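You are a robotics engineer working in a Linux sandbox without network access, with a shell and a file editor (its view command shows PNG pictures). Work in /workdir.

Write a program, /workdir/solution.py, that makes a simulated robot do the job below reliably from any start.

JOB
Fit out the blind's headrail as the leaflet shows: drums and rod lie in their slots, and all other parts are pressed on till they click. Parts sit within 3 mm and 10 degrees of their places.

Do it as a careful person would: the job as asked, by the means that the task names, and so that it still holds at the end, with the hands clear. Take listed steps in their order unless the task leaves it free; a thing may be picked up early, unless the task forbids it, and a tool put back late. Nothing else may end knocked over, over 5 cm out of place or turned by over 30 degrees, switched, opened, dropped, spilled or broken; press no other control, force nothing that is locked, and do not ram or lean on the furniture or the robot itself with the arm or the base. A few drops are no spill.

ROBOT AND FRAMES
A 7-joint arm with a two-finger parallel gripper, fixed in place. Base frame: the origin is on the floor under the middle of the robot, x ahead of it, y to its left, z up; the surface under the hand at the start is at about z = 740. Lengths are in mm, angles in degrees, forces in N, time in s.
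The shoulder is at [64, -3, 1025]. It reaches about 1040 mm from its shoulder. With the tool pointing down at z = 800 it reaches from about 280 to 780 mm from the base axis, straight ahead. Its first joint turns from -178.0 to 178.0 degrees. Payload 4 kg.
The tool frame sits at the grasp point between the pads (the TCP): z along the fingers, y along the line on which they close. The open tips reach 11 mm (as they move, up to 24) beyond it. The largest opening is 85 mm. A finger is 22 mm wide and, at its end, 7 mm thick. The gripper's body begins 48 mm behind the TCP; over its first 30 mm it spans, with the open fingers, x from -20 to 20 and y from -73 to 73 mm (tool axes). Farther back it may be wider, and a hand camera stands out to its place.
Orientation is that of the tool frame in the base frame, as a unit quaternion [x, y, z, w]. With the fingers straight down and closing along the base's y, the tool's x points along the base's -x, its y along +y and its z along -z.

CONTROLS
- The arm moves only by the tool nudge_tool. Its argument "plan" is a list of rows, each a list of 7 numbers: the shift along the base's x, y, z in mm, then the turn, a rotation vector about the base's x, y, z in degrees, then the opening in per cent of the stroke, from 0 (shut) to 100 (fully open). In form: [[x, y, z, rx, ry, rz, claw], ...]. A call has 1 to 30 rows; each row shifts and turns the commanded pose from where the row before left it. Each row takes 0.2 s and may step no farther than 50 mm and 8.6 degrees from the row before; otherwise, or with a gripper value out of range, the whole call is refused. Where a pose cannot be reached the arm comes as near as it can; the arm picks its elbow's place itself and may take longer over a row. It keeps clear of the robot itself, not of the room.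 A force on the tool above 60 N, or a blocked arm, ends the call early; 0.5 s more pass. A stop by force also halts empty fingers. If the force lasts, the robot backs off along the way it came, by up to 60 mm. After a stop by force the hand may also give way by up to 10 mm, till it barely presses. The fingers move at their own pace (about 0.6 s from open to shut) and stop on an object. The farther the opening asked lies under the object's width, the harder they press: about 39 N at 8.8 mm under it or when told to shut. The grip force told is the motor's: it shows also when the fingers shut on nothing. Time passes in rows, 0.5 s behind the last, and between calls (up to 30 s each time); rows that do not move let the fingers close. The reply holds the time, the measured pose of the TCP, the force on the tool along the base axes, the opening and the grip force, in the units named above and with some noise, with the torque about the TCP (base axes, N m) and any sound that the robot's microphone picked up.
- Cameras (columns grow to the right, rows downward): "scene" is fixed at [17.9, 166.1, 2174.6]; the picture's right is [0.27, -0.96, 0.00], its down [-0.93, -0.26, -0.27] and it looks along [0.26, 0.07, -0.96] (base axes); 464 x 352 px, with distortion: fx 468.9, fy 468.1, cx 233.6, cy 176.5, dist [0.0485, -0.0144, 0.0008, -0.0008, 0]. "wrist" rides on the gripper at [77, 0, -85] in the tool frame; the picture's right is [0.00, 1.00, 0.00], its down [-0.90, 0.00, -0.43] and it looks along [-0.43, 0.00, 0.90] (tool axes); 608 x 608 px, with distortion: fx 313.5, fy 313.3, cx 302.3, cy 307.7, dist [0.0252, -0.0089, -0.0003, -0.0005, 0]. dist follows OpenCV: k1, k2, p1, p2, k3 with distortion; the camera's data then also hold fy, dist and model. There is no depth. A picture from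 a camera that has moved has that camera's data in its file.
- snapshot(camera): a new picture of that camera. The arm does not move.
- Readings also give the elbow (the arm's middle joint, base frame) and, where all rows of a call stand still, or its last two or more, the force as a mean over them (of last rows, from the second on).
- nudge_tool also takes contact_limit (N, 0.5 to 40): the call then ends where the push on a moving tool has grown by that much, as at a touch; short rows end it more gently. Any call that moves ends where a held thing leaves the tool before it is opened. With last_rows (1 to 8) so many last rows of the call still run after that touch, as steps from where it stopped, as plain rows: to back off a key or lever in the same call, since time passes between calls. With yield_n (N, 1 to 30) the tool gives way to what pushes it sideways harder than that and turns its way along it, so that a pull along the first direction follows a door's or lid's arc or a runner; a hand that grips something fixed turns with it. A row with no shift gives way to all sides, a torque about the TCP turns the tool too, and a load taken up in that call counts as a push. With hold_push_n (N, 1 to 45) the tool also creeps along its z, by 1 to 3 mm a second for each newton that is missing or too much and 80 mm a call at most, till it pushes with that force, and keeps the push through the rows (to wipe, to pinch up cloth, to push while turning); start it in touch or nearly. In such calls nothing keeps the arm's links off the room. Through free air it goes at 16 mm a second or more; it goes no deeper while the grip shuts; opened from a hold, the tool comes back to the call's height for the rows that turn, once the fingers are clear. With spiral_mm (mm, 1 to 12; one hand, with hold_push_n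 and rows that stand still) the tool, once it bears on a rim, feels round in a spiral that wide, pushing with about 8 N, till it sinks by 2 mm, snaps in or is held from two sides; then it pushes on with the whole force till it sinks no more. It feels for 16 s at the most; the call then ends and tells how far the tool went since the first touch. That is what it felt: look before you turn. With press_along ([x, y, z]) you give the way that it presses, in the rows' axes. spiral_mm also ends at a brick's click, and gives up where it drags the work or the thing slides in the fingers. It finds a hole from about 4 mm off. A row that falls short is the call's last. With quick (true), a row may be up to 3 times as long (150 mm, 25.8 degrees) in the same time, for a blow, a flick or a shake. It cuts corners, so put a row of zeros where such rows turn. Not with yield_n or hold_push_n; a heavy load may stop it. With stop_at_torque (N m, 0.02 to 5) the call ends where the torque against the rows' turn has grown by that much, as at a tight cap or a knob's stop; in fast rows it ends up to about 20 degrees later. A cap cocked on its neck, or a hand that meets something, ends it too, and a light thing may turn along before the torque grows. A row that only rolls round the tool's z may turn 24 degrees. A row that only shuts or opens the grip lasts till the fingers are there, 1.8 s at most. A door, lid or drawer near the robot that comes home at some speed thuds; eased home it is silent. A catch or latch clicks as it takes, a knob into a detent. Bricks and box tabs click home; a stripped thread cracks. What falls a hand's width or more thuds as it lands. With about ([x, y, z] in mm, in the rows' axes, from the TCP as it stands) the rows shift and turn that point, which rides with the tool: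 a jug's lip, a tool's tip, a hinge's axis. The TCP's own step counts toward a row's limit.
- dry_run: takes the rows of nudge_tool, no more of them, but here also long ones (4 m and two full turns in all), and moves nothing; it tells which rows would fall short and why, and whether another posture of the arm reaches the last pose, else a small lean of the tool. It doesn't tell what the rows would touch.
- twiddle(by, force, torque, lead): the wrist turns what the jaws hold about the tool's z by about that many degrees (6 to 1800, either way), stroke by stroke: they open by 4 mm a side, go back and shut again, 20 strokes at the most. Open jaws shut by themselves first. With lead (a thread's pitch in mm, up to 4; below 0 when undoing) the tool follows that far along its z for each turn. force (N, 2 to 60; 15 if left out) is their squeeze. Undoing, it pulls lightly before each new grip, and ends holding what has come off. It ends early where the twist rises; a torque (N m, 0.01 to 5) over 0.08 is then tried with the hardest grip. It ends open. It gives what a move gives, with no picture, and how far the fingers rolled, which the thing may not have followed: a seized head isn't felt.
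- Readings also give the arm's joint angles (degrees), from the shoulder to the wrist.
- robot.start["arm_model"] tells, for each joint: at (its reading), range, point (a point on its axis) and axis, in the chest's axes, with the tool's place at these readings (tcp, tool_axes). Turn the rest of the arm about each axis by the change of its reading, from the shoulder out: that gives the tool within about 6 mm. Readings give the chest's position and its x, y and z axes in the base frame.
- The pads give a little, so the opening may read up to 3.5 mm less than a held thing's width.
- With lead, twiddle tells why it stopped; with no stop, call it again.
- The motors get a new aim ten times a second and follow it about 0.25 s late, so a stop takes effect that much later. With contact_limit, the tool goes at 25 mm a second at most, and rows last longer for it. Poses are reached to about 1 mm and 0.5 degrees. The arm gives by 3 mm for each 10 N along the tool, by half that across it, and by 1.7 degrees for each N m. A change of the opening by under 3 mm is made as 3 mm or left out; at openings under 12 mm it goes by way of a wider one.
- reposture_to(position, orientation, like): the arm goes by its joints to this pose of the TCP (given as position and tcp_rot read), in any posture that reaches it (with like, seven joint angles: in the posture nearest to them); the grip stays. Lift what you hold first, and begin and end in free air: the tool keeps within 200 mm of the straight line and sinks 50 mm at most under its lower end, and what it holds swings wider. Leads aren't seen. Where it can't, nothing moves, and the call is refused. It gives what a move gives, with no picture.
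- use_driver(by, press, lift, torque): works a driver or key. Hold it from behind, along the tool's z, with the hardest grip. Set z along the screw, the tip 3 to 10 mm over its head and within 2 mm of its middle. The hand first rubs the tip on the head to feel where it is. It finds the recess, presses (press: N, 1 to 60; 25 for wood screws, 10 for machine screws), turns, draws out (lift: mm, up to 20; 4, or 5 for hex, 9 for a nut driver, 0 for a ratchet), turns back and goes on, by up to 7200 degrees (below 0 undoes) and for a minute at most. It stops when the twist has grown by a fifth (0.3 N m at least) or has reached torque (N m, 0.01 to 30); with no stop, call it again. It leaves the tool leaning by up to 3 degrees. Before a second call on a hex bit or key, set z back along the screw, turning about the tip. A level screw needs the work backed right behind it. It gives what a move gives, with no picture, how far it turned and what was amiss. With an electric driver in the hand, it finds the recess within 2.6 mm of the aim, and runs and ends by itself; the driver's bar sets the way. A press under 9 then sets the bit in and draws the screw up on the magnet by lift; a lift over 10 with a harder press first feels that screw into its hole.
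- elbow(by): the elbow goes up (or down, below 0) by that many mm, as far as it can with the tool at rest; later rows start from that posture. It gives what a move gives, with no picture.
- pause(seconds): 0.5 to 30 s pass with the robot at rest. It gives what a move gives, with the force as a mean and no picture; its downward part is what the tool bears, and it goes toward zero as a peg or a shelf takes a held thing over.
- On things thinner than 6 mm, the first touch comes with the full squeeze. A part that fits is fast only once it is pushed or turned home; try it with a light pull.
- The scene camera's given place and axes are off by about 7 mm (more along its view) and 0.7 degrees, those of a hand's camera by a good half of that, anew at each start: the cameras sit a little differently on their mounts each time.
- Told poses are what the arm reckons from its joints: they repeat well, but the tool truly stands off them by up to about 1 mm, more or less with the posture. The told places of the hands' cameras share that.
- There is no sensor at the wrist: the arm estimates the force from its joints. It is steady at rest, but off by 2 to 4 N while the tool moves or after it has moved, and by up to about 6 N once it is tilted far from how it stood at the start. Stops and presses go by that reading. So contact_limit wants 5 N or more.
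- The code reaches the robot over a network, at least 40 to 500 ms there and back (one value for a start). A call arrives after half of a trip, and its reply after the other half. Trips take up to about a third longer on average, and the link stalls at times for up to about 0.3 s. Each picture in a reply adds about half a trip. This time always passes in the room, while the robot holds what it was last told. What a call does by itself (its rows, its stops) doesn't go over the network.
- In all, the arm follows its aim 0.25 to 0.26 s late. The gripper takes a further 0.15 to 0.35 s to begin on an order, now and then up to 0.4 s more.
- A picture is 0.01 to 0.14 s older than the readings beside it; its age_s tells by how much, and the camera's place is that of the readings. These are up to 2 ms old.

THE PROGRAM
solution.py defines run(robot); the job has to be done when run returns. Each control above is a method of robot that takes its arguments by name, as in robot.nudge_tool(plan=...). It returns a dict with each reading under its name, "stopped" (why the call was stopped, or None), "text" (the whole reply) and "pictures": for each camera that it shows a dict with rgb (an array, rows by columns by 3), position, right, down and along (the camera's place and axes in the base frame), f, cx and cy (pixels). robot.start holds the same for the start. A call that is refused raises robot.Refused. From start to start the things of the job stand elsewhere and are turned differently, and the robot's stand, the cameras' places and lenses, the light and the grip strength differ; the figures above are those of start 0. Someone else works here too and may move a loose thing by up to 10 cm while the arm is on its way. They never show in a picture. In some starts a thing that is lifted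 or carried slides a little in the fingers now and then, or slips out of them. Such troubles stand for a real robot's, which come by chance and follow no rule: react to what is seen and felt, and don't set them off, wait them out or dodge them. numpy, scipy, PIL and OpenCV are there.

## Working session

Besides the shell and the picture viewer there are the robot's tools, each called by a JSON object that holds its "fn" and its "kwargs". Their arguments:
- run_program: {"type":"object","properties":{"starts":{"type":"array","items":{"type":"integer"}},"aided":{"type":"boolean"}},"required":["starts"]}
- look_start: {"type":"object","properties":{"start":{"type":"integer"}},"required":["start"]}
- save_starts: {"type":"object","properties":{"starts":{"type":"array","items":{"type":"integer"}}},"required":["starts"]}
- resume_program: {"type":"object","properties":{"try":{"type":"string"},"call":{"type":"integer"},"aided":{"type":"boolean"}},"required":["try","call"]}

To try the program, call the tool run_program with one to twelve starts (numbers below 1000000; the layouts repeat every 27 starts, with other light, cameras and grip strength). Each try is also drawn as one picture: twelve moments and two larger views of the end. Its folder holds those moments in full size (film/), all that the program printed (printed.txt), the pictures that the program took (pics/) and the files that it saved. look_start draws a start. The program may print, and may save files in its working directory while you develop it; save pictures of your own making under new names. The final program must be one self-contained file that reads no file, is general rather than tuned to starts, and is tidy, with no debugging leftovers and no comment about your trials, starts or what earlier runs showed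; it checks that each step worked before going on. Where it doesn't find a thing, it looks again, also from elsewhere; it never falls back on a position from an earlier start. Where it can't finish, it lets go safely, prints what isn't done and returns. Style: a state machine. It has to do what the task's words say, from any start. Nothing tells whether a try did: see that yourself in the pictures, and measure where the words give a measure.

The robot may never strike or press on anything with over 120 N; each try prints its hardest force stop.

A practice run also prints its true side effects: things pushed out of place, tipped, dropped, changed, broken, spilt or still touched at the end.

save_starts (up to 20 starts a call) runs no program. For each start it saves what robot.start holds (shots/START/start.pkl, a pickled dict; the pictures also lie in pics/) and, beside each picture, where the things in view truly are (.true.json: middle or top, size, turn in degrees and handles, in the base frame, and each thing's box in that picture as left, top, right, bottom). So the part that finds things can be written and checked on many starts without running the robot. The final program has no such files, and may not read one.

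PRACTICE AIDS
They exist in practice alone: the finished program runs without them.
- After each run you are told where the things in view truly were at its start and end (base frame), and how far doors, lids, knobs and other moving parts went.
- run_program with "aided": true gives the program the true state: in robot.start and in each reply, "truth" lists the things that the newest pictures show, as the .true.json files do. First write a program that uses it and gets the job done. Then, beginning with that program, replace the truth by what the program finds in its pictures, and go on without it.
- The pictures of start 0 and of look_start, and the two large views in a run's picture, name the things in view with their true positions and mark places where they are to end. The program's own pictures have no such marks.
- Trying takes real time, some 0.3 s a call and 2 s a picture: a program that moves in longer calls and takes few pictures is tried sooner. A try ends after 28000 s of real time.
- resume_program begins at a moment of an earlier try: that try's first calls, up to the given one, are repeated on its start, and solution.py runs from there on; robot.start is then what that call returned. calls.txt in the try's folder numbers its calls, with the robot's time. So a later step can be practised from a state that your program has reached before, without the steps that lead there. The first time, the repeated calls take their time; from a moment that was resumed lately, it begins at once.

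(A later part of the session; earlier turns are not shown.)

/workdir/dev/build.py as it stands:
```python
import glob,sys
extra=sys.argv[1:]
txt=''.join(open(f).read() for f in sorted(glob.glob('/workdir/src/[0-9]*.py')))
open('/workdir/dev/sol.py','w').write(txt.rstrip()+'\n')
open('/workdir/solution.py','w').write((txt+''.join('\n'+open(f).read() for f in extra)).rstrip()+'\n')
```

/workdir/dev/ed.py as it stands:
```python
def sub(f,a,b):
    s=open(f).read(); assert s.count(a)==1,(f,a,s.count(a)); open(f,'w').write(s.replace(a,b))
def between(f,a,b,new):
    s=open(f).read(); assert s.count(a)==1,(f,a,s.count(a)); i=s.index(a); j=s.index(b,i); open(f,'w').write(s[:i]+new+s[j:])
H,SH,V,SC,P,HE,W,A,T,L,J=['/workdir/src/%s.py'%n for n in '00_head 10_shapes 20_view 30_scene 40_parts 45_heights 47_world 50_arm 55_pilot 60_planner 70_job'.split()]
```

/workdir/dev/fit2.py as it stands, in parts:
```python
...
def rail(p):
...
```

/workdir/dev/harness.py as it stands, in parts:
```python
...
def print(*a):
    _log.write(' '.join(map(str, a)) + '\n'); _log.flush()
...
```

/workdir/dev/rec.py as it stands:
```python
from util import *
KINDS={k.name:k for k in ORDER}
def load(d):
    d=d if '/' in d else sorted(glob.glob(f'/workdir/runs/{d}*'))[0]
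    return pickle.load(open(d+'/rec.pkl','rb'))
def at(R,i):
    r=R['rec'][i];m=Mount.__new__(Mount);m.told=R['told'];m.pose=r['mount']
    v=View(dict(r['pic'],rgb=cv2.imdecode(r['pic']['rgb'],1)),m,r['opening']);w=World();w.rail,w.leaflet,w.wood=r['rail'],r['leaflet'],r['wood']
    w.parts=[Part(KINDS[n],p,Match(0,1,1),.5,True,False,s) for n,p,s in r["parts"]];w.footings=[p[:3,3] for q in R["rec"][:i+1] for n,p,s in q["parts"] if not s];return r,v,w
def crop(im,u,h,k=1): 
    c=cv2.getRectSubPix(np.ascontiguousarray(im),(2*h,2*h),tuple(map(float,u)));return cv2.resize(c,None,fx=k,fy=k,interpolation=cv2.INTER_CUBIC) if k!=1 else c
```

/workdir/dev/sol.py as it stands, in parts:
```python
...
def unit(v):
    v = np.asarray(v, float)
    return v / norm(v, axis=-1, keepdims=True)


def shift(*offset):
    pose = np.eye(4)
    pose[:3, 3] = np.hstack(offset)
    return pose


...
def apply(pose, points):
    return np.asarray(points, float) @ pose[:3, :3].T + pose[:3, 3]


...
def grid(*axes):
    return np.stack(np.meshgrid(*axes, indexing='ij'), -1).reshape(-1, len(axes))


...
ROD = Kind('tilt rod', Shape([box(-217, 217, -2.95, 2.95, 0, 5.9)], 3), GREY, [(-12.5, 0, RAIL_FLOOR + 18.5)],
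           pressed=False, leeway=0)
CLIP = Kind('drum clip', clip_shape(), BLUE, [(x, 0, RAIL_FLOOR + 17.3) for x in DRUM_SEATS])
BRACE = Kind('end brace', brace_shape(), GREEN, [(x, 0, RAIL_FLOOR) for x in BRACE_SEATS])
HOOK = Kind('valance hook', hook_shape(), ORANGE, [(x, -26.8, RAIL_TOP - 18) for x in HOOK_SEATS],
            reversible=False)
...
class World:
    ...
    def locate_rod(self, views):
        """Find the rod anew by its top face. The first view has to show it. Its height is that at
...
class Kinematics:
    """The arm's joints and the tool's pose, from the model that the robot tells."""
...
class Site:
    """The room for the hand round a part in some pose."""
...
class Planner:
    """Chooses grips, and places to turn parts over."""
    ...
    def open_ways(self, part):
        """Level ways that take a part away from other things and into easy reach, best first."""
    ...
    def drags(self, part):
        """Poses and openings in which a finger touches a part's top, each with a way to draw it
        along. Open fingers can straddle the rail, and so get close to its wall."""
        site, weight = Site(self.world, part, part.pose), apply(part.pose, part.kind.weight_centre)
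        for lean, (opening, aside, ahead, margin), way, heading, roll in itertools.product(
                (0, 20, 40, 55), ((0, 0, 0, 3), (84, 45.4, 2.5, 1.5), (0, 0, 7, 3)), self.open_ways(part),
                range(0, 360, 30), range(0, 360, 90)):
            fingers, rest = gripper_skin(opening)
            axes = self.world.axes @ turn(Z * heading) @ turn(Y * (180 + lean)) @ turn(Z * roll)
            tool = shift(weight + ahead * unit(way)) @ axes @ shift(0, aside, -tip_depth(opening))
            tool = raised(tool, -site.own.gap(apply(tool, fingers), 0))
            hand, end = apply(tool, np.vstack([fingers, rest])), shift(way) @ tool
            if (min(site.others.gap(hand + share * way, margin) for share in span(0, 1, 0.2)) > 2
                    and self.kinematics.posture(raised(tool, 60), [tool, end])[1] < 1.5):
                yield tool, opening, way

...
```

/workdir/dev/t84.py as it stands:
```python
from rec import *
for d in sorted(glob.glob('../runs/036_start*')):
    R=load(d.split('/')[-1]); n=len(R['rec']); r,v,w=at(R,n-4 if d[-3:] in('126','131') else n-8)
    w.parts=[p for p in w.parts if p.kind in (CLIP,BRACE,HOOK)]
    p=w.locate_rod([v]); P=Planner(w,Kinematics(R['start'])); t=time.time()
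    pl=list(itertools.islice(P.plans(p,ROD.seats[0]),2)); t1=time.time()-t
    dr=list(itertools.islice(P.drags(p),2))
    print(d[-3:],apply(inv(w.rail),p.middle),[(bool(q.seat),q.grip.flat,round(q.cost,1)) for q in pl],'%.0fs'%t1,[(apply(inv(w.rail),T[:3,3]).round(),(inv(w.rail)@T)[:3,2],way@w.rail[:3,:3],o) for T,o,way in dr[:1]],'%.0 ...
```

```bash
cd /workdir/dev && export OMP_NUM_THREADS=1 && python3 - <<'E'
from ed import *
sub(L,"""        site, weight = Site(self.world, part, part.pose), apply(part.pose, part.kind.weight_centre)
        for lean, (opening, aside, ahead, margin), way, heading, roll in itertools.product(
                (0, 20, 40, 55), ((0, 0, 0, 3), (84, 45.4, 2.5, 1.5), (0, 0, 7, 3)), self.open_ways(part),
                range(0, 360, 30), range(0, 360, 90)):
""","""        site, offsets = Site(self.world, part, part.pose), (0, 25, -25) if part.kind is ROD else (0,)
        spots = apply(part.pose, part.kind.weight_centre + grid(offsets, [0], [0]))
        for lean, (opening, aside, ahead, margin), way, spot, heading, roll in itertools.product(
                (0, 20, 40, 55), ((0, 0, 0, 3), (84, 45.4, 2.5, 1.5), (0, 0, 7, 3)), self.open_ways(part),
                spots, range(0, 360, 30), range(0, 360, 90)):
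""")
sub(L,"shift(weight + ahead * unit(way))","shift(spot + ahead * unit(way))")
E
cd .. && python3 dev/build.py && cd dev && cat > t85.py <<'E'
from rec import *
R=load('038_start113')
for i in (14,15,16):
    r,v,w=at(R,i)
    w.parts=[p for p in w.parts if p.kind in (CLIP,BRACE,HOOK)]
    p=w.locate_rod([v]); P=Planner(w,Kinematics(R['start'])); t=time.time()
    dr=list(itertools.islice(P.drags(p),2))
    print(apply(inv(w.rail),p.middle),[(apply(inv(w.rail),T[:3,3]).round(),(inv(w.rail)@T)[:3,2],way@w.rail[:3,:3],o) for T,o,way in dr[:1]],'%.0fs'%(time.time()-t))
E
python3 t85.py; python3 t84.py
```

```text
[-12.39 -36.03  28.95] [(array([-12., -43.,  56.]), array([ 0.,  0., -1.]), array([ -0., -20.,  -0.]), 0)] 1s
[-12.34 -35.79  28.95] [(array([-12., -43.,  56.]), array([ 0.,  0., -1.]), array([ -0., -20.,  -0.]), 0)] 1s
[-12.4  -36.02  28.95] [(array([-12., -43.,  56.]), array([ 0.,  0., -1.]), array([ -0., -20.,  -0.]), 0)] 1s
112 [-5.74 79.77  3.01] [(True, True, np.float64(13.2)), (True, True, np.float64(13.2))] 3s [(array([-6., 80., 30.]), array([ 0.,  0., -1.]), array([19.69, -3.49, -0.  ]), 0)] 4s
113 [-2.28 52.61 17.95] [] 6s [(array([-2., 53., 45.]), array([ 0.,  0., -1.]), array([ 0., 20., -0.]), 0)] 7s
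116 [-13.9   33.71  28.95] [] 8s [(array([-14.,  -9.,  43.]), array([ 0., -0., -1.]), array([ 0., 20., -0.]), 84)] 9s
117 [-7.81 38.79 28.95] [] 8s [(array([38., 41., 43.]), array([ 0.,  0., -1.]), array([-0., 20.,  0.]), 84)] 9s
122 [-5.72 33.48 28.95] [] 8s [(array([-6., -9., 43.]), array([ 0.,  0., -1.]), array([-0., 20.,  0.]), 84)] 9s
126 [-15.52 -42.64  35.3 ] [] 12s [(array([ 30., -45.,  61.]), array([ 0., -0., -1.]), array([  0., -20.,  -0.]), 84)] 13s
131 [-35.03 -35.26  28.96] [] 7s [(array([-35.,   1.,  57.]), array([ 0.  ,  0.34, -0.94]), array([ -0., -20.,  -0.]), 84)] 9s
```

```bash
cd /workdir/dev && export OMP_NUM_THREADS=1 && sed -i 's/w.parts=\[p for p in w.parts if p.kind in (CLIP,BRACE,HOOK)\]/pass/' t85.py && python3 t85.py; cd ..; awk 'length>120' solution.py | wc -l; python3 -m pyflakes solution.py 2>&1 | head
```

```text
[-12.39 -36.03  28.96] [(array([ 13., -43.,  56.]), array([ 0.,  0., -1.]), array([ -0., -20.,  -0.]), 0)] 1s
[-12.34 -35.79  28.96] [(array([ 13., -43.,  56.]), array([ 0.,  0., -1.]), array([ -0., -20.,  -0.]), 0)] 1s
[-12.41 -36.02  28.96] [(array([ 13., -43.,  56.]), array([ 0.,  0., -1.]), array([ -0., -20.,  -0.]), 0)] 1s
0
python3.13: No module named pyflakes
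```

```bash
cd /workdir && cat src/00_head.py src/20_view.py src/30_scene.py
```

```text
"""Fit out a blind's headrail.

The program finds the rail, calibrates the hand camera on the rail and the finger pads, and
surveys the table. It then fits the parts in the leaflet's order: each is stood upright if it
lies otherwise, taken from above, lined up with its seat by sight, put in and checked.

Lengths are in mm, angles in degrees, and poses are 4 x 4 matrices in the base frame.
The rail's frame has its origin on the table under the rail's middle, x from the TILT end to
the LOCK end and y to the back. A part's frame has the same axes when it sits in the rail, and
its origin in the middle of its underside.
"""
import collections
import enum
import functools
import itertools
from dataclasses import astuple, dataclass, replace

import cv2
import numpy as np
from numpy.linalg import inv, norm
from scipy.spatial import ConvexHull
from scipy.spatial.transform import Rotation

TABLE = 740.0
X, Y, Z = np.eye(3)


class Trouble(Exception):
    """A step did not work out."""


# ------------------------------------------------------------------------------------ geometry

def unit(v):
    v = np.asarray(v, float)
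    return v / norm(v, axis=-1, keepdims=True)


def shift(*offset):
    pose = np.eye(4)
    pose[:3, 3] = np.hstack(offset)
    return pose


def turn(vector):
    """The pose that turns by a rotation vector."""
    pose = np.eye(4)
    pose[:3, :3] = cv2.Rodrigues(np.radians(np.asarray(vector, float)))[0]
    return pose


def frame(origin, z, x):
    """The pose with this z axis and an x axis as near as possible to the given one."""
    z = unit(z)
    x = unit(x - z * np.dot(x, z))
    pose = shift(origin)
    pose[:3, :3] = np.c_[x, np.cross(z, x), z]
    return pose


def apply(pose, points):
    return np.asarray(points, float) @ pose[:3, :3].T + pose[:3, 3]


def raised(pose, height):
    return shift(0, 0, height) @ pose


def twist(step):
    """The pose for a shift and a rotation vector, given as six numbers."""
    return shift(step[:3]) @ turn(step[3:])


def difference(start, end):
    """The shift and the rotation vector from one pose to another, in their common axes."""
    rotation = Rotation.from_matrix(end[:3, :3] @ start[:3, :3].T)
    return np.r_[end[:3, 3] - start[:3, 3], rotation.as_rotvec(degrees=True)]


def moved(pose, way):
    """A pose after a shift and a turn about its own origin, given as in difference()."""
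    return shift(way[:3]) @ turned(pose, way[3:], pose[:3, 3])


def turned(pose, vector, point):
    """A pose after a turn about a point."""
    return shift(point) @ turn(vector) @ shift(-point) @ pose


def angle_between(a, b):
    return np.degrees(np.arccos(np.clip(np.dot(unit(a), unit(b)), -1, 1)))


def span(low, high, step):
    """Evenly spaced values from low to high, at most a step apart."""
    return np.linspace(low, high, int(np.ceil((high - low) / step - 1e-9)) + 1)


def grid(*axes):
    return np.stack(np.meshgrid(*axes, indexing='ij'), -1).reshape(-1, len(axes))


# ------------------------------------------------------------------------------------ pictures

def camera_pose(picture):
    return frame(picture['position'], picture['along'], np.array(picture['right'], float))


class Mount:
    """Where the hand camera sits in the tool's frame: as told, and as calibrated."""

    def __init__(self, tool, picture):
        self.told = inv(tool) @ camera_pose(picture)
        self.pose = self.told.copy()


class View:
    """A picture freed of distortion. Views of the hand camera follow its calibration."""

    def __init__(self, picture, mount=None, opening=None):
        self.focal = np.array([picture['f'], picture.get('fy', picture['f'])])
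        self.centre = np.array([picture['cx'], picture['cy']])
        lens = np.vstack([np.c_[np.diag(self.focal), self.centre], Z])
        rgb = np.asarray(picture['rgb'], np.uint8)
        self.size = rgb.shape[1::-1]
        maps = cv2.initUndistortRectifyMap(lens, np.array(picture.get('dist', np.zeros(5)), float),
                                           None, lens, self.size, cv2.CV_32FC1)
        self.rgb = cv2.remap(rgb, *maps, cv2.INTER_CUBIC, borderMode=cv2.BORDER_REPLICATE)
        self.told, self.mount, self.opening = camera_pose(picture), mount, opening
        self.tool = self.told @ inv(mount.told) if mount else None

    @property
    def pose(self):
        return self.tool @ self.mount.pose if self.mount else self.told

    @property
    def eye(self):
        return self.pose[:3, 3]

    @property
    def hand(self):
        """The gripper as a list of bodies, that is, pairs of a shape and its pose."""
        return [(gripper_shape(round(self.opening, 1)), self.tool)] if self.mount else []

    def tone(self):
        return cv2.GaussianBlur(np.sqrt(self.rgb.astype(np.float32) / 255), (0, 0), 0.6)

    def soft(self):
        return cv2.GaussianBlur(self.tone.mean(2), (0, 0), 1.1)

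    def logarithm(self):
        return np.log(cv2.GaussianBlur(self.rgb.astype(np.float32), (0, 0), 0.8) + 6)

    def local(self, points):
        pose = self.pose
        return (points - pose[:3, 3]) @ pose[:3, :3]

    def project(self, points):
        local = self.local(points)
        return local[..., :2] / np.maximum(local[..., 2:], 5) * self.focal + self.centre

    def rays(self, pixels):
        plane = (np.asarray(pixels, float) - self.centre) / self.focal
        return np.insert(plane, 2, 1, axis=-1) @ self.pose[:3, :3].T

    def at_height(self, pixels, z):
        rays = self.rays(pixels)
        return self.eye + rays * (z - self.eye[2]) / np.minimum(rays[..., 2:], -1e-3)

    def frames(self, points, border=4):
        pixels = self.project(points)
        inside = (pixels > border) & (pixels < np.subtract(self.size, border + 1))
        return inside.all(-1) & (self.local(points)[..., 2] > 20)

    def shows(self, points, bodies=()):
        """Which points lie in the picture with none of these bodies before them."""
        shown = self.frames(points)
        for shape, pose in bodies:
            back = inv(pose)
            shown[shown] = ~shape.hides(apply(back, points[shown]), apply(back, self.eye))
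        return shown

    def outline(self, piece, pose):
        """The convex outline of a piece in pixels, cut off just before the camera."""
        local = self.local(apply(pose, piece.reshape(-1, 3)))
        ahead, behind = local[local[:, 2] >= 10], local[local[:, 2] < 10]
        if not len(ahead):
            return None
        cuts = [a + (b - a) * (a[2] - 10) / (a[2] - b[2]) for a in ahead for b in behind]
        local = np.vstack([ahead, *cuts])
        pixels = local[:, :2] / local[:, 2:] * self.focal + self.centre
        return cv2.convexHull(pixels.astype(np.float32))[:, 0]

    def cover(self, bodies, grow=0):
        """The pixels that these bodies cover."""
        mask = np.zeros(self.size[::-1], np.uint8)
        for shape, pose in bodies:
            for piece in shape.pieces:
                outline = self.outline(piece, pose)
                if outline is not None:
                    cv2.fillConvexPoly(mask, (outline * 8).round().astype(np.int32), 1, shift=3)
        return cv2.dilate(mask, np.ones((2 * grow + 1,) * 2, np.uint8)) > 0


def read(image, pixels, method=cv2.INTER_LINEAR):
    """An image's values at a 2-d array of pixel positions; 0 outside."""
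    return cv2.remap(image, pixels.astype(np.float32), None, method)


# -------------------------------------------------------------------------------- edge fitting

NEAR, MEDIUM, FAR = (3, 2, 2, 1.5), (4, 3, 2, 1.5), (5, 3, 2, 1.5)      # pixels searched in each round of a fit


class Edges:
    """The edges of a body that a view shows, matched with the steps of tone in the picture."""

    def __init__(self, view, shape, pose, others=(), within=np.inf, behind_hand=True):
        points, ways = shape.edges
        world = apply(pose, points)
        keep = norm(world - view.eye, axis=1) < within
        keep[keep] = view.shows(world[keep], [(shape, pose), *others, *view.hand * behind_hand])
        self.view, self.points, self.ways = view, points[keep], ways[keep]

    def __len__(self):
        return len(self.points)

    def place(self, pose):
        """The points in the base frame and in the picture, and the edges' normals there."""
        world = apply(pose, self.points)
        pixels = self.view.project(world)
        along = self.view.project(world + self.ways @ pose[:3, :3].T) - pixels
        length = norm(along, axis=1) + 1e-9
        return world, pixels, np.c_[-along[:, 1], along[:, 0]] / length[:, None], length

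    def match(self, pose, reach):
        """For each point: how far off the nearest strong step of tone lies, and its strength."""
        _, pixels, normals, _ = self.place(pose)
        steps = np.arange(-reach - 1.5, reach + 1.51, 0.5)
        line = pixels[:, None] + normals[:, None] * steps[:, None]
        aside = normals[:, None, ::-1] * [1, -1]
        profile = sum(read(self.view.tone, line + k * aside, cv2.INTER_CUBIC) for k in (-1, 0, 1)) / 3
        rise = norm(profile[:, 3:] - profile[:, :-3], axis=2)
        steps = (steps[3:] + steps[:-3])[1:-1] / 2
        left, middle, right = rise[:, :-2], rise[:, 1:-1], rise[:, 2:]
        merit = np.minimum(middle, 0.15) * np.exp(-0.5 * (steps / (0.6 * reach)) ** 2)
        merit[(middle <= right) | (middle < left)] = 0
        best = np.arange(len(pixels)), merit.argmax(1)
        bend = np.minimum(left[best] - 2 * middle[best] + right[best], -1e-9)
        offsets = steps[best[1]] + 0.5 * np.clip(0.5 * (left[best] - right[best]) / bend, -1, 1)
        return offsets, np.where(merit[best] > 0, middle[best], 0)

    def equations(self, pose, reach):
        """The points, the pixels by which each moves across its edge per mm, offsets and weights."""
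        world, pixels, normals, _ = self.place(pose)
        offsets, strength = self.match(pose, reach)
        view = self.view
        slope = np.c_[normals * view.focal, -(normals * (pixels - view.centre)).sum(1)]
        slope = (slope / view.local(world)[:, 2:]) @ view.pose[:3, :3].T
        return world, slope, offsets, np.clip((strength - 0.012) / 0.05, 0, 1)

    def sharpness(self, pose, offsets):
        """For each of many shifts of the body: how strongly the tone steps across its edges."""
        world, _, normals, _ = self.place(pose)
        some = slice(None, None, len(world) // 400 + 1)
        pixels = self.view.project(world[some] + offsets[:, None])
        step = (read(self.view.soft, pixels + 2 * normals[some])
                - read(self.view.soft, pixels - 2 * normals[some]))
        return np.minimum(abs(step), 0.12).mean(1) * len(world)

    def support(self, pose):
        """For each point, from 0 to 1: how well the picture bears out the edge."""
        if not len(self):
            return np.zeros(0)
        offsets, strength = self.match(pose, 1.5)
        return np.clip((strength - 0.012) / 0.03, 0, 1) * np.exp(-0.5 * (offsets / 0.7) ** 2)


def jacobian(world, slope, pose):
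    """Pixels of movement for a small shift and turn of a pose, in its own axes."""
    axes = pose[:3, :3]
    return np.c_[slope @ axes, np.radians(np.cross(world - pose[:3, 3], slope) @ axes)]


def robust_step(rows, offsets, weights, reach, strayed, spread):
    """The step that explains most offsets, for unknowns expected within a spread of 0."""
    prior = (0.8 / np.asarray(spread, float)) ** 2
    step = np.zeros(rows.shape[1])
    for scale in (0.6, 0.4, 0.3, 0.25, 0.25):
        share = weights / (1 + ((offsets - rows @ step) / (scale * reach)) ** 2)
        step = np.linalg.solve(rows.T @ (rows * share[:, None]) + np.diag(prior),
                               rows.T @ (share * offsets) - prior * strayed)
    return step


def fit(views, shape, pose, spread, axes=None, others=(), reaches=FAR, within=np.inf):
    """Fit a body to the edges in some views. The spread tells how far it may be off in its six
    freedoms along these axes. Returns the pose and the support of its edges."""
    axes = np.eye(4) if axes is None else axes
    strayed, edges = np.zeros(6), []
    for count, reach in enumerate(reaches):
        if count % 2 == 0:
            edges = [e for e in (Edges(view, shape, pose, others, within) for view in views) if len(e)]
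        if not edges:
            return pose, np.zeros(0)
        world, slope, offsets, weights = map(np.concatenate, zip(*[e.equations(pose, reach) for e in edges]))
        pivot = frame(apply(pose, shape.centre), axes[:3, 2], axes[:3, 0])
        step = robust_step(jacobian(world, slope, pivot), offsets, weights, reach, strayed, spread)
        strayed += step
        pose = pivot @ twist(step) @ inv(pivot) @ pose
    return pose, np.concatenate([e.support(pose) for e in edges])


def seek(views, shape, poses, offsets, others=()):
    """Of some poses of a body, each under many shifts, the one whose edges are sharpest."""
    edges = [e for e in (Edges(view, shape, poses[len(poses) // 2], others) for view in views) if len(e)]
    if not edges:
        return poses[len(poses) // 2]
    scores = np.array([sum(e.sharpness(pose, offsets) for e in edges) for pose in poses])
    pose, offset = np.unravel_index(scores.argmax(), scores.shape)
    return shift(offsets[offset]) @ poses[pose]


# ------------------------------------------------------------------- finding the fixed things

def paleness(view):
    """The picture's blue, in which white stands out from wood; NaN on the gripper."""
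    return np.where(view.cover(view.hand), np.nan, view.logarithm[..., 2]).astype(np.float32)


def search_bar(images, centre, cell, length, core, flank):
    """The likeliest level bar round a centre, and its score. The images are pairs of a view and
    values that are greater by 1 on the bar than beside it. Core and flank count cells across it."""
    half = 280
    axis = np.arange(-half, half) * cell
    points = (grid(axis, axis, [0]) + centre).reshape(2 * half, 2 * half, 3)
    maps = [np.where(view.frames(points), read(image, view.project(points)), np.nan).astype(np.float32)
            for view, image in images]
    best = 0, None
    for angle in np.arange(0, 180, 0.4 * cell):
        warp = cv2.getRotationMatrix2D((half, half), angle, 1)
        contrast = np.zeros(points.shape[:2], np.float32)
        for image in maps:
            image = cv2.warpAffine(image, warp, image.shape, borderValue=np.nan)
            inside, outside = (sum(np.roll(image, k, 0) for k in rows) / len(rows) for rows in (core, (-1, 1)))
            ridge = inside - np.maximum(np.roll(outside, flank, 0), np.roll(outside, -flank, 0))
            contrast = np.fmax(contrast, np.minimum(ridge, 1))
        cells = length // cell
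        score = 1.6 * cv2.blur(contrast, (cells, 1)) - 0.6 * cv2.blur(contrast, (cells + 40, 1))
        row, column = np.unravel_index(score.argmax(), score.shape)
        if score[row, column] > best[0]:
            back = cv2.invertAffineTransform(warp)
            y, x = (back @ [column, row, 1] - half) * cell
            best = score[row, column], frame(centre + [x, y, 0], Z, np.array([back[1, 0], back[0, 0], 0]))
    return best


def search_rail(views):
    """The likeliest pose of the rail, with its front to the robot, or None."""
    score, bar = search_bar([(view, paleness(view) / 0.6) for view in views], Z * (TABLE + 35),
                            4, 2 * RAIL_END, (-4, -2, 0, 2, 4), 14)
    if score < 0.5:
        return None
    return raised(bar, -35) @ turn(Z * 180 * (bar[:3, 3] @ bar[:3, 1] < 0))


def search_leaflet(views, guess, across, along, angle, step):
    """The likeliest pose of the leaflet's pale board within these bounds of a guess."""
    foot, top = LEAFLET.pieces[0][1, :2]
    up, width = unit(top - foot), foot[0]
    rim = [(X * x, -up) for x in span(15 - width, width - 15, 25)]
    rim += [(X * x + top - foot, up) for x in span(15 - width, width - 15, 50)]
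    rim += [(X * side * width + up * h, X * side) for side in (-1, 1) for h in span(15, 285, 25)]
    points, outward = map(np.array, zip(*rim))
    images = [paleness(view) for view in views]
    places = grid(span(-across, across, step), span(-along, along, step), [0]) @ guess[:3, :3].T
    poses, scores = [guess @ turn(Z * yaw) for yaw in span(-angle, angle, 0.3 * step)], []
    for pose in poses:
        contrast = np.zeros((len(places), len(points)), np.float32)
        inner, outer = (apply(pose, points + side * outward) + places[:, None] for side in (-step, step))
        for view, image in zip(views, images):
            rise = read(image, view.project(inner)) - read(image, view.project(outer))
            rise = np.where(view.frames(inner) & view.frames(outer), np.nan_to_num(rise), 0)
            contrast += np.clip(rise / 0.5, -0.5, 1)
        scores.append(np.minimum(contrast, 1.5).mean(1))
    yaw, place = np.unravel_index(np.argmax(scores), np.shape(scores))
    return shift(places[place]) @ poses[yaw]


def pad_edges(view):
    return Edges(view, Shape(pad_pieces(view.opening)), view.tool, behind_hand=False)


def locate_pads(views):
    """Shift the hand camera to where the pads appear as they do in these views."""
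    shifts = grid(*[span(-18, 18, 1.4)] * 3)
    score = sum(pad_edges(view).sharpness(view.tool, -shifts @ view.tool[:3, :3].T) for view in views)
    views[0].mount.pose = shift(shifts[score.argmax()]) @ views[0].mount.pose


def calibrate(views, rail, others=(), reaches=FAR + (1.5,)):
    """Fit the hand camera's mount and the rail to the rail's and the pads' edges in some views,
    each of which may be a little off by itself. Returns the rail's pose and its edges' support."""
    mount, count = views[0].mount, len(views)
    spread = np.r_[[10] * 3, [0.7] * 3, 50, 50, 0.5, 0.05, 0.05, 10, [0.3] * 3 * count]
    strayed = np.zeros(len(spread))
    for reach in reaches:
        strayed[:6] = difference(np.eye(4), inv(mount.told) @ mount.pose)
        strayed[8] = rail[2, 3] - TABLE
        strayed[9:11] = np.degrees([rail[2, 1], -rail[2, 0]])
        blocks = []
        for number, view in enumerate(views):
            for edges, pose in ((Edges(view, RAIL, rail, others), rail), (pad_edges(view), view.tool)):
                if len(edges):
                    world, slope, offsets, weights = edges.equations(pose, reach)
                    rows = np.zeros((len(world), len(spread)))
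                    rows[:, :6] = -jacobian(world, slope, view.pose)
                    if pose is rail:
                        rows[:, 6:12] = jacobian(world, slope, rail)
                        rows[:, 12 + 3 * number:15 + 3 * number] = slope
                    blocks.append((rows, offsets, weights * (0.3 if pose is rail else 1 / count)))
        step = robust_step(*map(np.concatenate, zip(*blocks)), reach, strayed, spread)
        mount.pose = mount.pose @ twist(step[:6])
        rail = rail @ twist(step[6:12])
    return rail, np.concatenate([Edges(view, RAIL, rail, others).support(rail) for view in views])
```

```bash
cd /workdir && cat src/40_parts.py; sed -n 1,85p src/50_arm.py
```

```text
# --------------------------------------------------------------------------- finding the parts

@dataclass(eq=False)
class Kind:
    """A kind of part."""
    name: str
    shape: Shape
    colour: tuple               # some tints, see likeness()
    seats: list                 # where its origin belongs, in the rail's frame
    reversible: bool = True     # it may be turned by half a turn about its z
    pressed: bool = True        # it clicks home
    plain: bool = True          # it has one colour all over
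    leeway: float = 96          # a greater turn in the fingers could not be told by sight

    @property
    def symmetries(self):
        return [np.eye(4), turn(Z * 180)][:1 + self.reversible]

    def weight_centre(self):
        volumes = [ConvexHull(piece.reshape(-1, 3)).volume for piece in self.shape.pieces]
        return np.average([piece.mean((0, 1)) for piece in self.shape.pieces], 0, volumes)

    def ups(self):
        """Its own axes that point up when it rests on a level top."""
        hull, ups = ConvexHull(self.shape.corners), []
        for plane in hull.equations:
            if all(angle_between(-plane[:3], up) > 2 for up in ups):
                foot = hull.points[hull.points @ plane[:3] + plane[3] > -0.01]
                flat = self.resting(-plane[:3])
                outline = cv2.convexHull(apply(flat, foot)[:, :2].astype(np.float32))
                if cv2.pointPolygonTest(outline, apply(flat, self.weight_centre)[:2], True) > 1.2:
                    ups.append(-plane[:3])
        return np.array(ups)

    def distinct_ups(self):
        return [up for k, up in enumerate(self.ups) if not self.reversible
                or all(angle_between(up * [-1, -1, 1], other) > 2 for other in self.ups[:k])]

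    def turn_counts(self):
        """For each way to rest: by how many turns about its own axes it can be stood upright."""
        ups = self.ups
        neighbours = (ups @ ups.T > -0.1) & ((abs(ups) + abs(ups[:, None])).min(2) < 0.05)
        counts = np.where(ups[:, 2] > 0.99, 0, 9)
        for _ in range(3):
            counts = np.minimum(counts, np.where(neighbours, counts + 1, 9).min(1))
        return counts

    def turns_left(self, up):
        return self.turn_counts[np.argmax(self.ups @ up)]

    def grounded(self, pose):
        """A pose shifted up or down until the part touches the table."""
        return raised(pose, TABLE - apply(pose, self.shape.corners)[:, 2].min())

    def settled(self, pose):
        """The pose at rest on the table if another is nearly that, else None."""
        up = pose[:3, :3] @ self.ups[np.argmax(self.ups @ pose[2, :3])]
        rest = self.grounded(turned(pose, np.degrees(np.cross(up, Z)), apply(pose, self.shape.centre)))
        return rest if angle_between(up, Z) < 4 and abs(rest[2, 3] - pose[2, 3]) < 5 else None

    def resting(self, up):
        """Its pose at the table's height with this axis up and its middle over the origin."""
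        return self.grounded(inv(frame(self.shape.centre, up, X if abs(up[0]) < 0.9 else Z)))


GREY = ((-.33, -.25, .28, .34, -.023, .045, .033, -.038, .029),
        (-.55, -.23, .26, .34, -.038, .046, .043, -.036, .030))
RED = ((-.30, .60, .10, .34, -.090, .111, .103, .038, .080),)
YELLOW = ((.07, -.12, -.11, .35, -.030, .029, .058, -.026, .048),)
BLUE = ((-.46, -.52, .67, .46, -.026, .109, -.009, -.065, .046),)
GREEN = ((-.10, -.63, -.10, .35, .015, .080, .080, .034, .040),)
ORANGE = ((-.32, .21, -.68, .47, -.094, .037, .228, -.102, .153),)
WOOD = ((-.47, .00, .01, .31, -.026, .034, .064, -.042, .040),
        (-.02, -.02, .04, .16, -.031, .032, .042, -.039, .033))
FIXTURES = ((.28, -.21, .20, .27, -.018, .033, .040, -.031, .032),
            (.00, -.05, -.06, .34, -.035, .035, .042, -.046, .052))
COLOURS = [RED, BLUE, GREEN, ORANGE, YELLOW, GREY]

CRADLE = Kind('drum cradle', cradle_shape(), GREY, [(x, 0, RAIL_FLOOR) for x in DRUM_SEATS])
GEAR = Kind('tilt gear', gear_shape(), GREY, [(GEAR_SEAT, 0, RAIL_FLOOR)], reversible=False, plain=False)
LOCK = Kind('cord lock', lock_shape(), RED, [(LOCK_SEAT, 0, RAIL_FLOOR)], plain=False)
DRUM = Kind('ladder drum', drum_shape(), YELLOW, [(x, 0, RAIL_FLOOR + 8.2) for x in DRUM_SEATS],
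            pressed=False, leeway=20)
ROD = Kind('tilt rod', Shape([box(-217, 217, -2.95, 2.95, 0, 5.9)], 3), GREY, [(-12.5, 0, RAIL_FLOOR + 18.5)],
           pressed=False, leeway=0)
CLIP = Kind('drum clip', clip_shape(), BLUE, [(x, 0, RAIL_FLOOR + 17.3) for x in DRUM_SEATS])
BRACE = Kind('end brace', brace_shape(), GREEN, [(x, 0, RAIL_FLOOR) for x in BRACE_SEATS])
HOOK = Kind('valance hook', hook_shape(), ORANGE, [(x, -26.8, RAIL_TOP - 18) for x in HOOK_SEATS],
            reversible=False)
ORDER = [CRADLE, GEAR, LOCK, DRUM, ROD, CLIP, BRACE, HOOK]
SMALL = [kind for kind in ORDER if kind is not ROD]

ON_TABLE = (5, 5, 0.05, 0.01, 0.01, 15)     # how freely a part may be shifted and turned in a fit
AS_SEEN = (1, 1, 1, 1, 1, 1)
ANYHOW = (5, 5, 5, 10, 10, 10)
AS_GRIPPED = (1, 0.3, 0.4, 0.3, 0.4, 0.3)


@dataclass
class Match:
    """How well a picture bears out a part: a merit to compare, and two shares of at most 1."""
    merit: float
    edges: float
    colour: float
    shading: float = 0.0

    @property
    def good(self):
        """Clear edges make up for a colour that light from the table has tinged."""
        return self.edges > 0.45 and self.colour > 0.15 - 1.5 * max(self.edges - 0.5, 0)


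@dataclass(eq=False)
class Part:
    kind: Kind
    pose: np.ndarray
    match: Match = None
    clarity: float = 0.0        # 1 if it was seen in full from 200 mm
    examined: bool = False      # all ways that it could lie were compared from near by
    rough: bool = False         # its pose is good enough to take it, but not to fit it
    seat: tuple = None          # the seat that it was put in

    @property
    def body(self):
        return self.kind.shape, self.pose

    @property
    def middle(self):
        return apply(self.pose, self.kind.shape.centre)

    @property
    def up(self):
        return self.pose[2, :3]


def distinct(parts, tolerance=4):
    """The parts without those that lie nearly like an earlier one."""
    kept = []
    for part in parts:
        if all(norm(difference(part.pose @ symmetry, other.pose) * [1, 1, 1, 0.5, 0.5, 0.5]) > tolerance
               for other in kept if other.kind is part.kind for symmetry in part.kind.symmetries):
            kept.append(part)
    return kept


def likeness(image, tints):
    """The log likelihood of each pixel under the best of some tints. A pixel holds log brightness,
    red over green and blue over green, relative to the table; a tint is the mean of these and the
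    lower triangle of their spread."""
    values = []
    for tint in tints:
        spread = np.zeros((3, 3))
        spread[np.tril_indices(3)] = tint[3:]
        whiten = np.c_[inv(spread), -inv(spread) @ tint[:3]]
        distance = cv2.transform(cv2.transform(image, whiten) ** 2, np.ones((1, 3)))
        values.append(-4.5 * np.log1p(distance / 6) - np.float32(np.log(spread.diagonal()).sum()))
    return np.max(values, axis=0)


def disc(size):
    return cv2.getStructuringElement(cv2.MORPH_ELLIPSE, (2 * int(size / 2) + 1,) * 2)


class Window:
    """A piece of a view round a point, over which the image of a shape is slid."""

    def __init__(self, evidence, shape, spot, odds):
        self.view, self.shape, self.scale = evidence.view, shape, evidence.scale(spot)
        self.pixel, self.zoom = self.view.project(spot), min(1.0, 0.7 / self.scale)
        self.half = int(1.4 * shape.radius * self.scale * self.zoom) + 2
        warp = np.c_[np.eye(2), (2 * self.half + 0.5) / self.zoom - self.pixel - 0.5]
        size = (int(round((4 * self.half + 1) / self.zoom)),) * 2
        image = np.dstack([cv2.warpAffine(image, warp, size) for image in (odds, evidence.grain)])
        image = cv2.resize(image, (4 * self.half + 1,) * 2, interpolation=cv2.INTER_AREA)
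        self.image = cv2.GaussianBlur(image, (0, 0), 0.7)

    def cells(self, pixels):
        return (pixels - self.pixel) * self.zoom + self.half

    def scores(self, pose):
        """For each cell that the shape's middle is slid to: how well its outline fits the colours,
        and its edges those of the picture."""
        view, shape = self.view, self.shape
        outline = np.zeros((2 * self.half + 1,) * 2, np.float32)
        for piece in shape.pieces:
            corners = self.cells(view.project(apply(pose, piece.reshape(-1, 3))))
            cv2.fillConvexPoly(outline, cv2.convexHull((corners * 8).round().astype(np.int32)), 1, shift=3)
        stencil = outline[..., None] * np.float32([0.25 / (self.scale * self.zoom) ** 2, 0, 0, 0])
        _, pixels, normals, length = Edges(view, shape, pose, behind_hand=False).place(pose)
        column, row = np.clip(self.cells(pixels).round().astype(int), 0, 2 * self.half).T
        across = np.c_[np.zeros(len(row)), np.ones(len(row)), normals ** 2 @ [1, -1], 2 * normals.prod(1)]
        np.add.at(stencil, (row, column), across * (length * shape.step / self.scale)[:, None])
        return cv2.matchTemplate(self.image, stencil, cv2.TM_CCORR)

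    def slide(self, pose):
        """The best score of a pose when it is slid about at its height, and the pose there."""
        middle = apply(pose, self.shape.centre)
        centred = shift(self.view.at_height(self.pixel, middle[2]) - middle) @ pose
        _, score, _, cell = cv2.minMaxLoc(self.scores(centred))
        place = self.view.at_height(self.pixel + np.subtract(cell, self.half) / self.zoom, middle[2])
        return score, shift(place - middle) @ pose


def tumbled(kind, sights, spot, rail):
    """The likeliest poses of a part near a spot that lies anyhow, on the table or in the rail. The
    sights are pairs of evidence from different sides and its odds for the part's colour."""
    def search(turns, spot, reach, step):
        windows = [Window(evidence, kind.shape, spot, 0.5 * odds) for evidence, odds in sights]
        places = spot + grid(*[span(-reach, reach, step)] * 2, span(-reach, reach, 1.5 * step))
        inside = (abs(apply(inv(rail), places)[:, :2]) < (RAIL_END, RAIL_INSIDE)).all(1)
        heights = places[:, 2] - TABLE - RAIL_FLOOR * inside
        cells, found = [window.cells(window.view.project(places))[None] for window in windows], []
        for pose in turns:
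            pose = shift(spot - apply(pose, kind.shape.centre)) @ pose
            scores = sum(read(window.scores(pose), at)[0] for window, at in zip(windows, cells))
            scores[heights < spot[2] - apply(pose, kind.shape.corners)[:, 2].min() - 4] = -np.inf
            found.append((scores.max(), Part(kind, shift(places[scores.argmax()] - spot) @ pose)))
        return [part for _, part in sorted(found, key=lambda guess: -guess[0])]

    ups = [turn(Z * 137.5 * k) @ turn(Y * np.degrees(np.arccos(z))) for k, z in enumerate(span(-1, 1, 0.016))]
    turns = [rail @ turn(Z * yaw) @ up.T for up in ups for yaw in range(0, 360, 18)
             if up[0, 2] > -0.1 or not kind.reversible]
    nudges = [turn(vector) for vector in grid(*[(-6, 0, 6)] * 3)]
    return [search([nudge @ part.pose for nudge in nudges], part.middle, 4, 1)[0]
            for part in distinct(search(turns, np.r_[spot[:2], TABLE + 46], 34, 2)[:150], 7)[:24]]


def chamfers(view, brace, others):
    """By how much each corner of a brace's face is cut off in a view, from 0.6 (sharp) to 2 mm."""
    middle = brace.pose @ shift(BRACE.shape.centre)
    face = 6.9 * np.sign(apply(inv(middle), view.eye)[0])
    a, b = np.meshgrid(*[span(-7, 3, 0.2)] * 2)
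    cuts = []
    for y, z in ((-1, -1), (1, -1), (1, 1), (-1, 1)):
        points = apply(middle, np.dstack([np.full_like(a, face), y * (24.3 + a), z * (24.3 + b)]))
        tone = read(view.tone, view.project(points), cv2.INTER_CUBIC)
        step = norm(tone - tone[(a < -3) & (b < -3)].mean(0), axis=2)
        contrast = min(step[(a > 2) & (b < -3)].mean(), step[(b > 2) & (a < -3)].mean())
        patches = cv2.connectedComponents((step < contrast / 2).astype(np.uint8))[1]
        plate = patches == patches[10, 10]
        clear = contrast > 0.06 and view.shows(points[35, 35:36], [*others, *view.hand]).all()
        cuts.append(a[plate].max() + b[plate].max() - (a + b)[plate].max() if clear else 1.3)
    return np.clip(cuts, 0.6, 2)


class Evidence:
    """What a view tells of parts. Its odds run from -1 to 1 for each colour and pixel."""

    def __init__(self, view, wood, hidden, fixtures):
        self.view, self.hidden = view, hidden
        mix = np.array([[1 / 3] * 3, [1, -1, 0], [0, -1, 1]])
        image = cv2.transform(view.logarithm, np.c_[mix, -mix @ wood])
        ground = likeness(image, WOOD) + 1
        ground = np.where(fixtures, np.maximum(ground, likeness(image, FIXTURES)), ground)
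        odds = [likeness(image, colour) - ground for colour in COLOURS]
        rival = np.maximum(np.max(odds, axis=0) - 2, 0)
        self.odds = {colour: np.clip((own - rival) / 2, -1, 1) * ~hidden for colour, own in zip(COLOURS, odds)}

    def scale(self, point):
        """Pixels per mm at a point."""
        return self.view.focal[0] / max(self.view.local(point)[2], 20)

    def clarity(self, part):
        """How near and how fully the view would show a part: 1 for all of it from 200 mm."""
        view = self.view
        points = apply(part.pose, part.kind.shape.surface[0][::20])
        column, row = view.project(points[view.frames(points)]).round().astype(int).T
        share = (~self.hidden[row, column]).sum() / len(points)
        return share ** 2 * 200 / norm(part.middle - view.eye)

    def blobs(self, colour, explained):
        """The middles of the patches in a colour that nothing explains and that could be parts."""
        mask = ((self.odds[colour] > 0.2) & ~explained).astype(np.uint8)
        mask = cv2.morphologyEx(mask, cv2.MORPH_OPEN, np.ones((2, 2)))
        mask = cv2.morphologyEx(mask, cv2.MORPH_CLOSE, disc(5))
        widest = 70 * self.view.focal[0] / max(self.view.eye[2] - TABLE - 30, 100)
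        vast = cv2.boxFilter(mask.astype(np.float32), -1, (int(widest),) * 2) > 0.9
        mask[cv2.dilate(vast.astype(np.uint8), np.ones((int(1.15 * widest),) * 2)) > 0] = 0
        _, _, stats, middles = cv2.connectedComponentsWithStats(mask)
        areas = [area / self.scale(self.view.at_height(middle, TABLE + 15)) ** 2
                 for area, middle in zip(stats[1:, cv2.CC_STAT_AREA], middles[1:])]
        return [middles[k + 1] for k in np.argsort(areas)[::-1] if areas[k] > 130]

    def odds_left(self, colour, explained):
        return np.where(explained, np.minimum(self.odds[colour], 0), self.odds[colour])

    def stands_out(self, part, explained):
        """Whether a part's colour ends at its outline."""
        around = self.view.cover([part.body], 9) & ~self.view.cover([part.body], 4) & ~explained
        return (self.odds[part.kind.colour][around] > 0.2).sum() < 0.3 * around.sum()

    def grain(self):
        """How much the picture speaks for an edge, and for its direction at the doubled angle."""
        dx, dy = (cv2.Sobel(self.view.tone, cv2.CV_32F, *order, scale=1 / 8) for order in ((1, 0), (0, 1)))
        energy = (dx * dx + dy * dy).sum(2) + 0.02 ** 2
        return np.dstack([0.4 * (1 - 0.02 ** 2 / energy) - 0.2, (dx * dx - dy * dy).sum(2) / energy,
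                          2 * (dx * dy).sum(2) / energy]).astype(np.float32)

    def judge(self, part, odds, others):
        """How well a part's edges, colour and shading match the picture."""
        view, (shape, pose) = self.view, part.body
        edges = Edges(view, shape, pose, others)
        points, normals = apply(pose, shape.surface[0]), shape.surface[1] @ pose[:3, :3].T
        facing = (unit(view.eye - points) * normals).sum(1)
        seen = facing > 0.05
        seen[seen] = view.shows(points[seen], [part.body, *others, *view.hand])
        if seen.sum() < 20 or not len(edges):
            return Match(0, 0, 0)
        pixels = view.project(points[seen])[None]
        area = facing[seen] * shape.step ** 2
        colour = read(odds, pixels)[0] @ area
        length = edges.place(pose)[3] * shape.step / self.scale(part.middle)
        support = edges.support(pose)
        ways, light = shape.daylight
        sky = np.maximum(ways @ pose[2, :3], 0) @ light[:, seen]
        tone, weight = read(view.tone, pixels)[0].mean(1), np.sqrt(area)
        model = np.c_[np.ones(len(sky)), sky / 10, normals[seen, :2]] * weight[:, None]
        gains = np.linalg.solve(model.T @ model + np.diag([0, 1e-3, 0.05, 0.05]) * area.sum(),
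                                model.T @ (tone * weight))
        unexplained = ((tone * weight - model @ gains) ** 2).sum() / area.sum()
        variance = np.cov(tone, aweights=area, bias=True)
        shading = np.sign(gains[1]) * np.log((variance + 1e-4) / (unexplained + 1e-4))
        merit = (support - 0.35) @ length + 0.25 * colour + 0.2 * area.sum() * shading
        return Match(merit, support @ length / length.sum(), colour / area.sum(), shading)

    def refine(self, part, others, spread=ON_TABLE, axes=None, odds=None):
        """The part fitted to the edges near where it is thought to be."""
        reaches = np.maximum(np.array([3, 2, 1, 0]) * min(self.scale(part.middle), 2.5), 1.5)
        part = Part(part.kind, fit([self.view], *part.body, spread, axes, others, reaches)[0])
        part.match = self.judge(part, self.odds[part.kind.colour] if odds is None else odds, others)
        return part

    def fitness(self, part, slides):
        """For each of many shifts of a part: how well its edges and its colour fit the picture."""
        view, (shape, pose) = self.view, part.body
        edges = Edges(view, shape, pose)
        points, normals = apply(pose, shape.surface[0][::6]), shape.surface[1][::6] @ pose[:3, :3].T
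        facing = (unit(view.eye - points) * normals).sum(1)
        seen = facing > 0.1
        seen[seen] = view.shows(points[seen], [part.body])
        if not len(edges) or not seen.any():
            return np.full(len(slides), -np.inf)
        world, _, across, length = edges.place(pose)
        weights = np.c_[np.ones(len(world)), across ** 2 @ [1, -1], 2 * across.prod(1)] * length[:, None]
        grain = (read(self.grain, view.project(world + slides[:, None])) * weights).sum((1, 2))
        colour = read(self.odds[part.kind.colour], view.project(points[seen] + slides[:, None])) @ facing[seen]
        return grain / self.scale(part.middle) + 0.6 * shape.step * colour

    def held_part(self, part, others):
        """A part in the fingers, searched for how it may have slid and turned between the pads."""
        view, tool = self.view, self.view.tool
        slides = apply(turn(Y * -32), grid(span(-14, 14, 0.6), [0], span(-12, 20, 2.7))) @ tool[:3, :3].T
        pivot, guesses = tool @ shift(0, 0, tip_depth(view.opening) - 10), []
        angles = np.r_[-96:-24:6, -24:25:4, 30:97:6]
        for angle in angles[abs(angles) <= part.kind.leeway]:
            pose = pivot @ turn(Y * angle) @ inv(pivot) @ part.pose
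            score = self.fitness(Part(part.kind, pose), slides)
            guesses += [(score[k] - 0.2 * abs(angle), shift(slides[k]) @ pose) for k in np.argsort(score)[-4:]]
        unmoved = self.refine(part, others, AS_GRIPPED, tool)
        poses = [unmoved.pose]
        for _, pose in sorted(guesses, key=lambda guess: -guess[0]):
            if len(poses) < 14 and all(norm(difference(pose, other)) > 4.5 for other in poses):
                poses.append(pose)
        size = (view.cover([unmoved.body]) & ~self.hidden).sum() + 1

        def score(seen):
            colour = self.odds[part.kind.colour][view.cover([seen.body])].sum() / size
            change = difference(part.pose, seen.pose)
            surprise = 0 if seen is unmoved else 0.04 + 0.001 * norm(change[3:])
            return seen.match.edges + 0.6 * colour - surprise - 0.004 * norm(seen.middle - part.middle)

        spread = (3, 0.3, 3, 0.3, min(6, part.kind.leeway + 0.1), 0.3)
        slid = [self.refine(Part(part.kind, pose), others, spread, tool) for pose in poses]
        return max([unmoved] + slid, key=score)

    def identify(self, kinds, pixel, others, explained):
        """Of some kinds of one colour, the parts at rest on the table that explain a blob, best first."""
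        odds, guesses = self.odds_left(kinds[0].colour, explained), []
        for kind in kinds:
            window = Window(self, kind.shape, self.view.at_height(pixel, TABLE + 12), odds)
            for up in kind.distinct_ups:
                circle, kept = 180 if kind.reversible and abs(up[2]) > 0.99 else 360, []
                slid = [window.slide(turn(Z * yaw) @ kind.resting(up)) for yaw in range(0, circle, 10)]
                for score, pose in sorted(slid, key=lambda guess: -guess[0]):
                    if len(kept) < circle / 90 and all(norm(difference(pose, k)[3:]) > 25 for k in kept):
                        kept.append(pose)
                        guesses.append((score, len(kept) == 1, Part(kind, pose)))
        guesses.sort(key=lambda guess: -guess[0])
        parts = sorted((self.refine(part, others, odds=odds) for rank, (_, first, part) in enumerate(guesses)
                        if rank < 8 or first and rank < 24), key=lambda part: -part.match.merit)
        parts += [self.refine(Part(part.kind, turned(part.pose, Z * yaw, part.middle)), others, odds=odds)
                  for part in parts[:3] for yaw in (-5, 5)]
        return distinct(sorted(parts, key=lambda part: -part.match.merit))

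# ----------------------------------------------------------------------------------------- arm

class Kinematics:
    """The arm's joints and the tool's pose, from the model that the robot tells."""

    def __init__(self, start):
        model = start['arm_model']
        chest = np.eye(4)
        chest[:3] = np.c_[np.transpose(start['chest axes']), start['chest position']]
        self.zero, self.limits = np.array(model['at']), np.array(model['range'])
        self.limits[0] = -135, 100      # the robot's body stands behind the arm, to its left
        self.points = apply(chest, model['point'])
        self.axes = unit(model['axis']) @ chest[:3, :3].T
        axes = np.array(model['tool_axes'])
        self.tool = chest @ frame(model['tcp'], axes[2], axes[0])
        self.shoulder = self.points[1]
        self.wrist = apply(inv(self.tool), self.points[5])

    def forward(self, joints):
        """The tool's pose, and the place and axis of each joint."""
        rotation, offset, points, axes = np.eye(3), np.zeros(3), [], []
        for axis, point, angle in zip(self.axes, self.points, np.radians(joints - self.zero)):
            points.append(rotation @ point + offset)
            axes.append(rotation @ axis)
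            rotation = rotation @ cv2.Rodrigues(axis * angle)[0]
            offset = points[-1] - rotation @ point
        pose = np.eye(4)
        pose[:3] = np.c_[rotation, offset]
        return pose @ self.tool, np.array(points), np.array(axes)

    def solve(self, goal, joints, keep_roll=False):
        """The joints that reach a pose with the least motion from these, as the arm itself would
        choose them, or None. The upper arm's roll may be kept instead."""
        joints, free = np.array(joints, float), [k for k in range(7) if k != 2 or not keep_roll]
        for _ in range(30):
            pose, points, axes = self.forward(joints)
            error = np.r_[(goal - pose)[:3, 3] / 300,
                          cv2.Rodrigues(goal[:3, :3] @ pose[:3, :3].T)[0].ravel()]
            if norm(error) < 1e-3:
                return (joints + 180) % 360 - 180
            rates = np.c_[np.cross(axes, pose[:3, 3] - points) / 300, axes][free].T
            step = rates.T @ np.linalg.solve(rates @ rates.T + 1e-3 * np.eye(6), error)
            joints[free] += np.degrees(step * min(1, 0.8 / abs(step).max()))
        return None

    def strain(self, joints):
        """How awkward a posture is: near a limit, low, stretched out, twisted or with a straight wrist."""
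        if joints is None:
            return np.inf
        room = np.minimum(joints - self.limits[:, 0], self.limits[:, 1] - joints)
        if room.min() < 4 or joints[3] < 12:
            return np.inf
        return (np.maximum(20 - room, 0).sum() + max(joints[1] - 80, 0) + max(35 - joints[3], 0)
                + 0.2 * abs(joints[2]) + max(20 - abs(joints[5]), 0)) / 20

    def within_reach(self, goal):
        wrist = apply(goal, self.wrist) - self.shoulder
        return norm(wrist) < 730 and norm(wrist[:2]) > 230

    def follow(self, joints, path):
        """The postures along a path of poses, and the greatest strain on it."""
        postures, strain = [], self.strain(joints)
        for pose in path:
            joints, before = self.solve(pose, joints), joints
            strain = max(strain, self.strain(joints))
            if strain == np.inf or abs(joints - before).max() > 50:
                return postures, np.inf
            postures.append(joints)
        return postures, strain

    def posture(self, goal, then=()):
        """The easiest joints for a pose from which the arm can go on along a path, and their strain."""
        best = None, np.inf
        if all(self.within_reach(pose) for pose in (goal, *then)):
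            wrist = apply(goal, self.wrist) - self.points[0]
            heading = np.degrees(np.arctan2(wrist[1], wrist[0])) * self.axes[0, 2]
            for roll in (0, 25, -25, 50, -50):
                joints = self.solve(goal, [heading, 35, roll, 85, 0, 60, 0], keep_roll=True)
                if joints is None:
                    continue
                flipped = (joints * [1, 1, 1, 1, 1, -1, 1] + [0, 0, 0, 0, 180, 0, 180] + 180) % 360 - 180
                for joints in (joints, self.solve(goal, flipped, keep_roll=True)):
                    if self.strain(joints) < best[1]:
                        best = min(best, (joints, self.follow(joints, then)[1]), key=lambda option: option[1])
```

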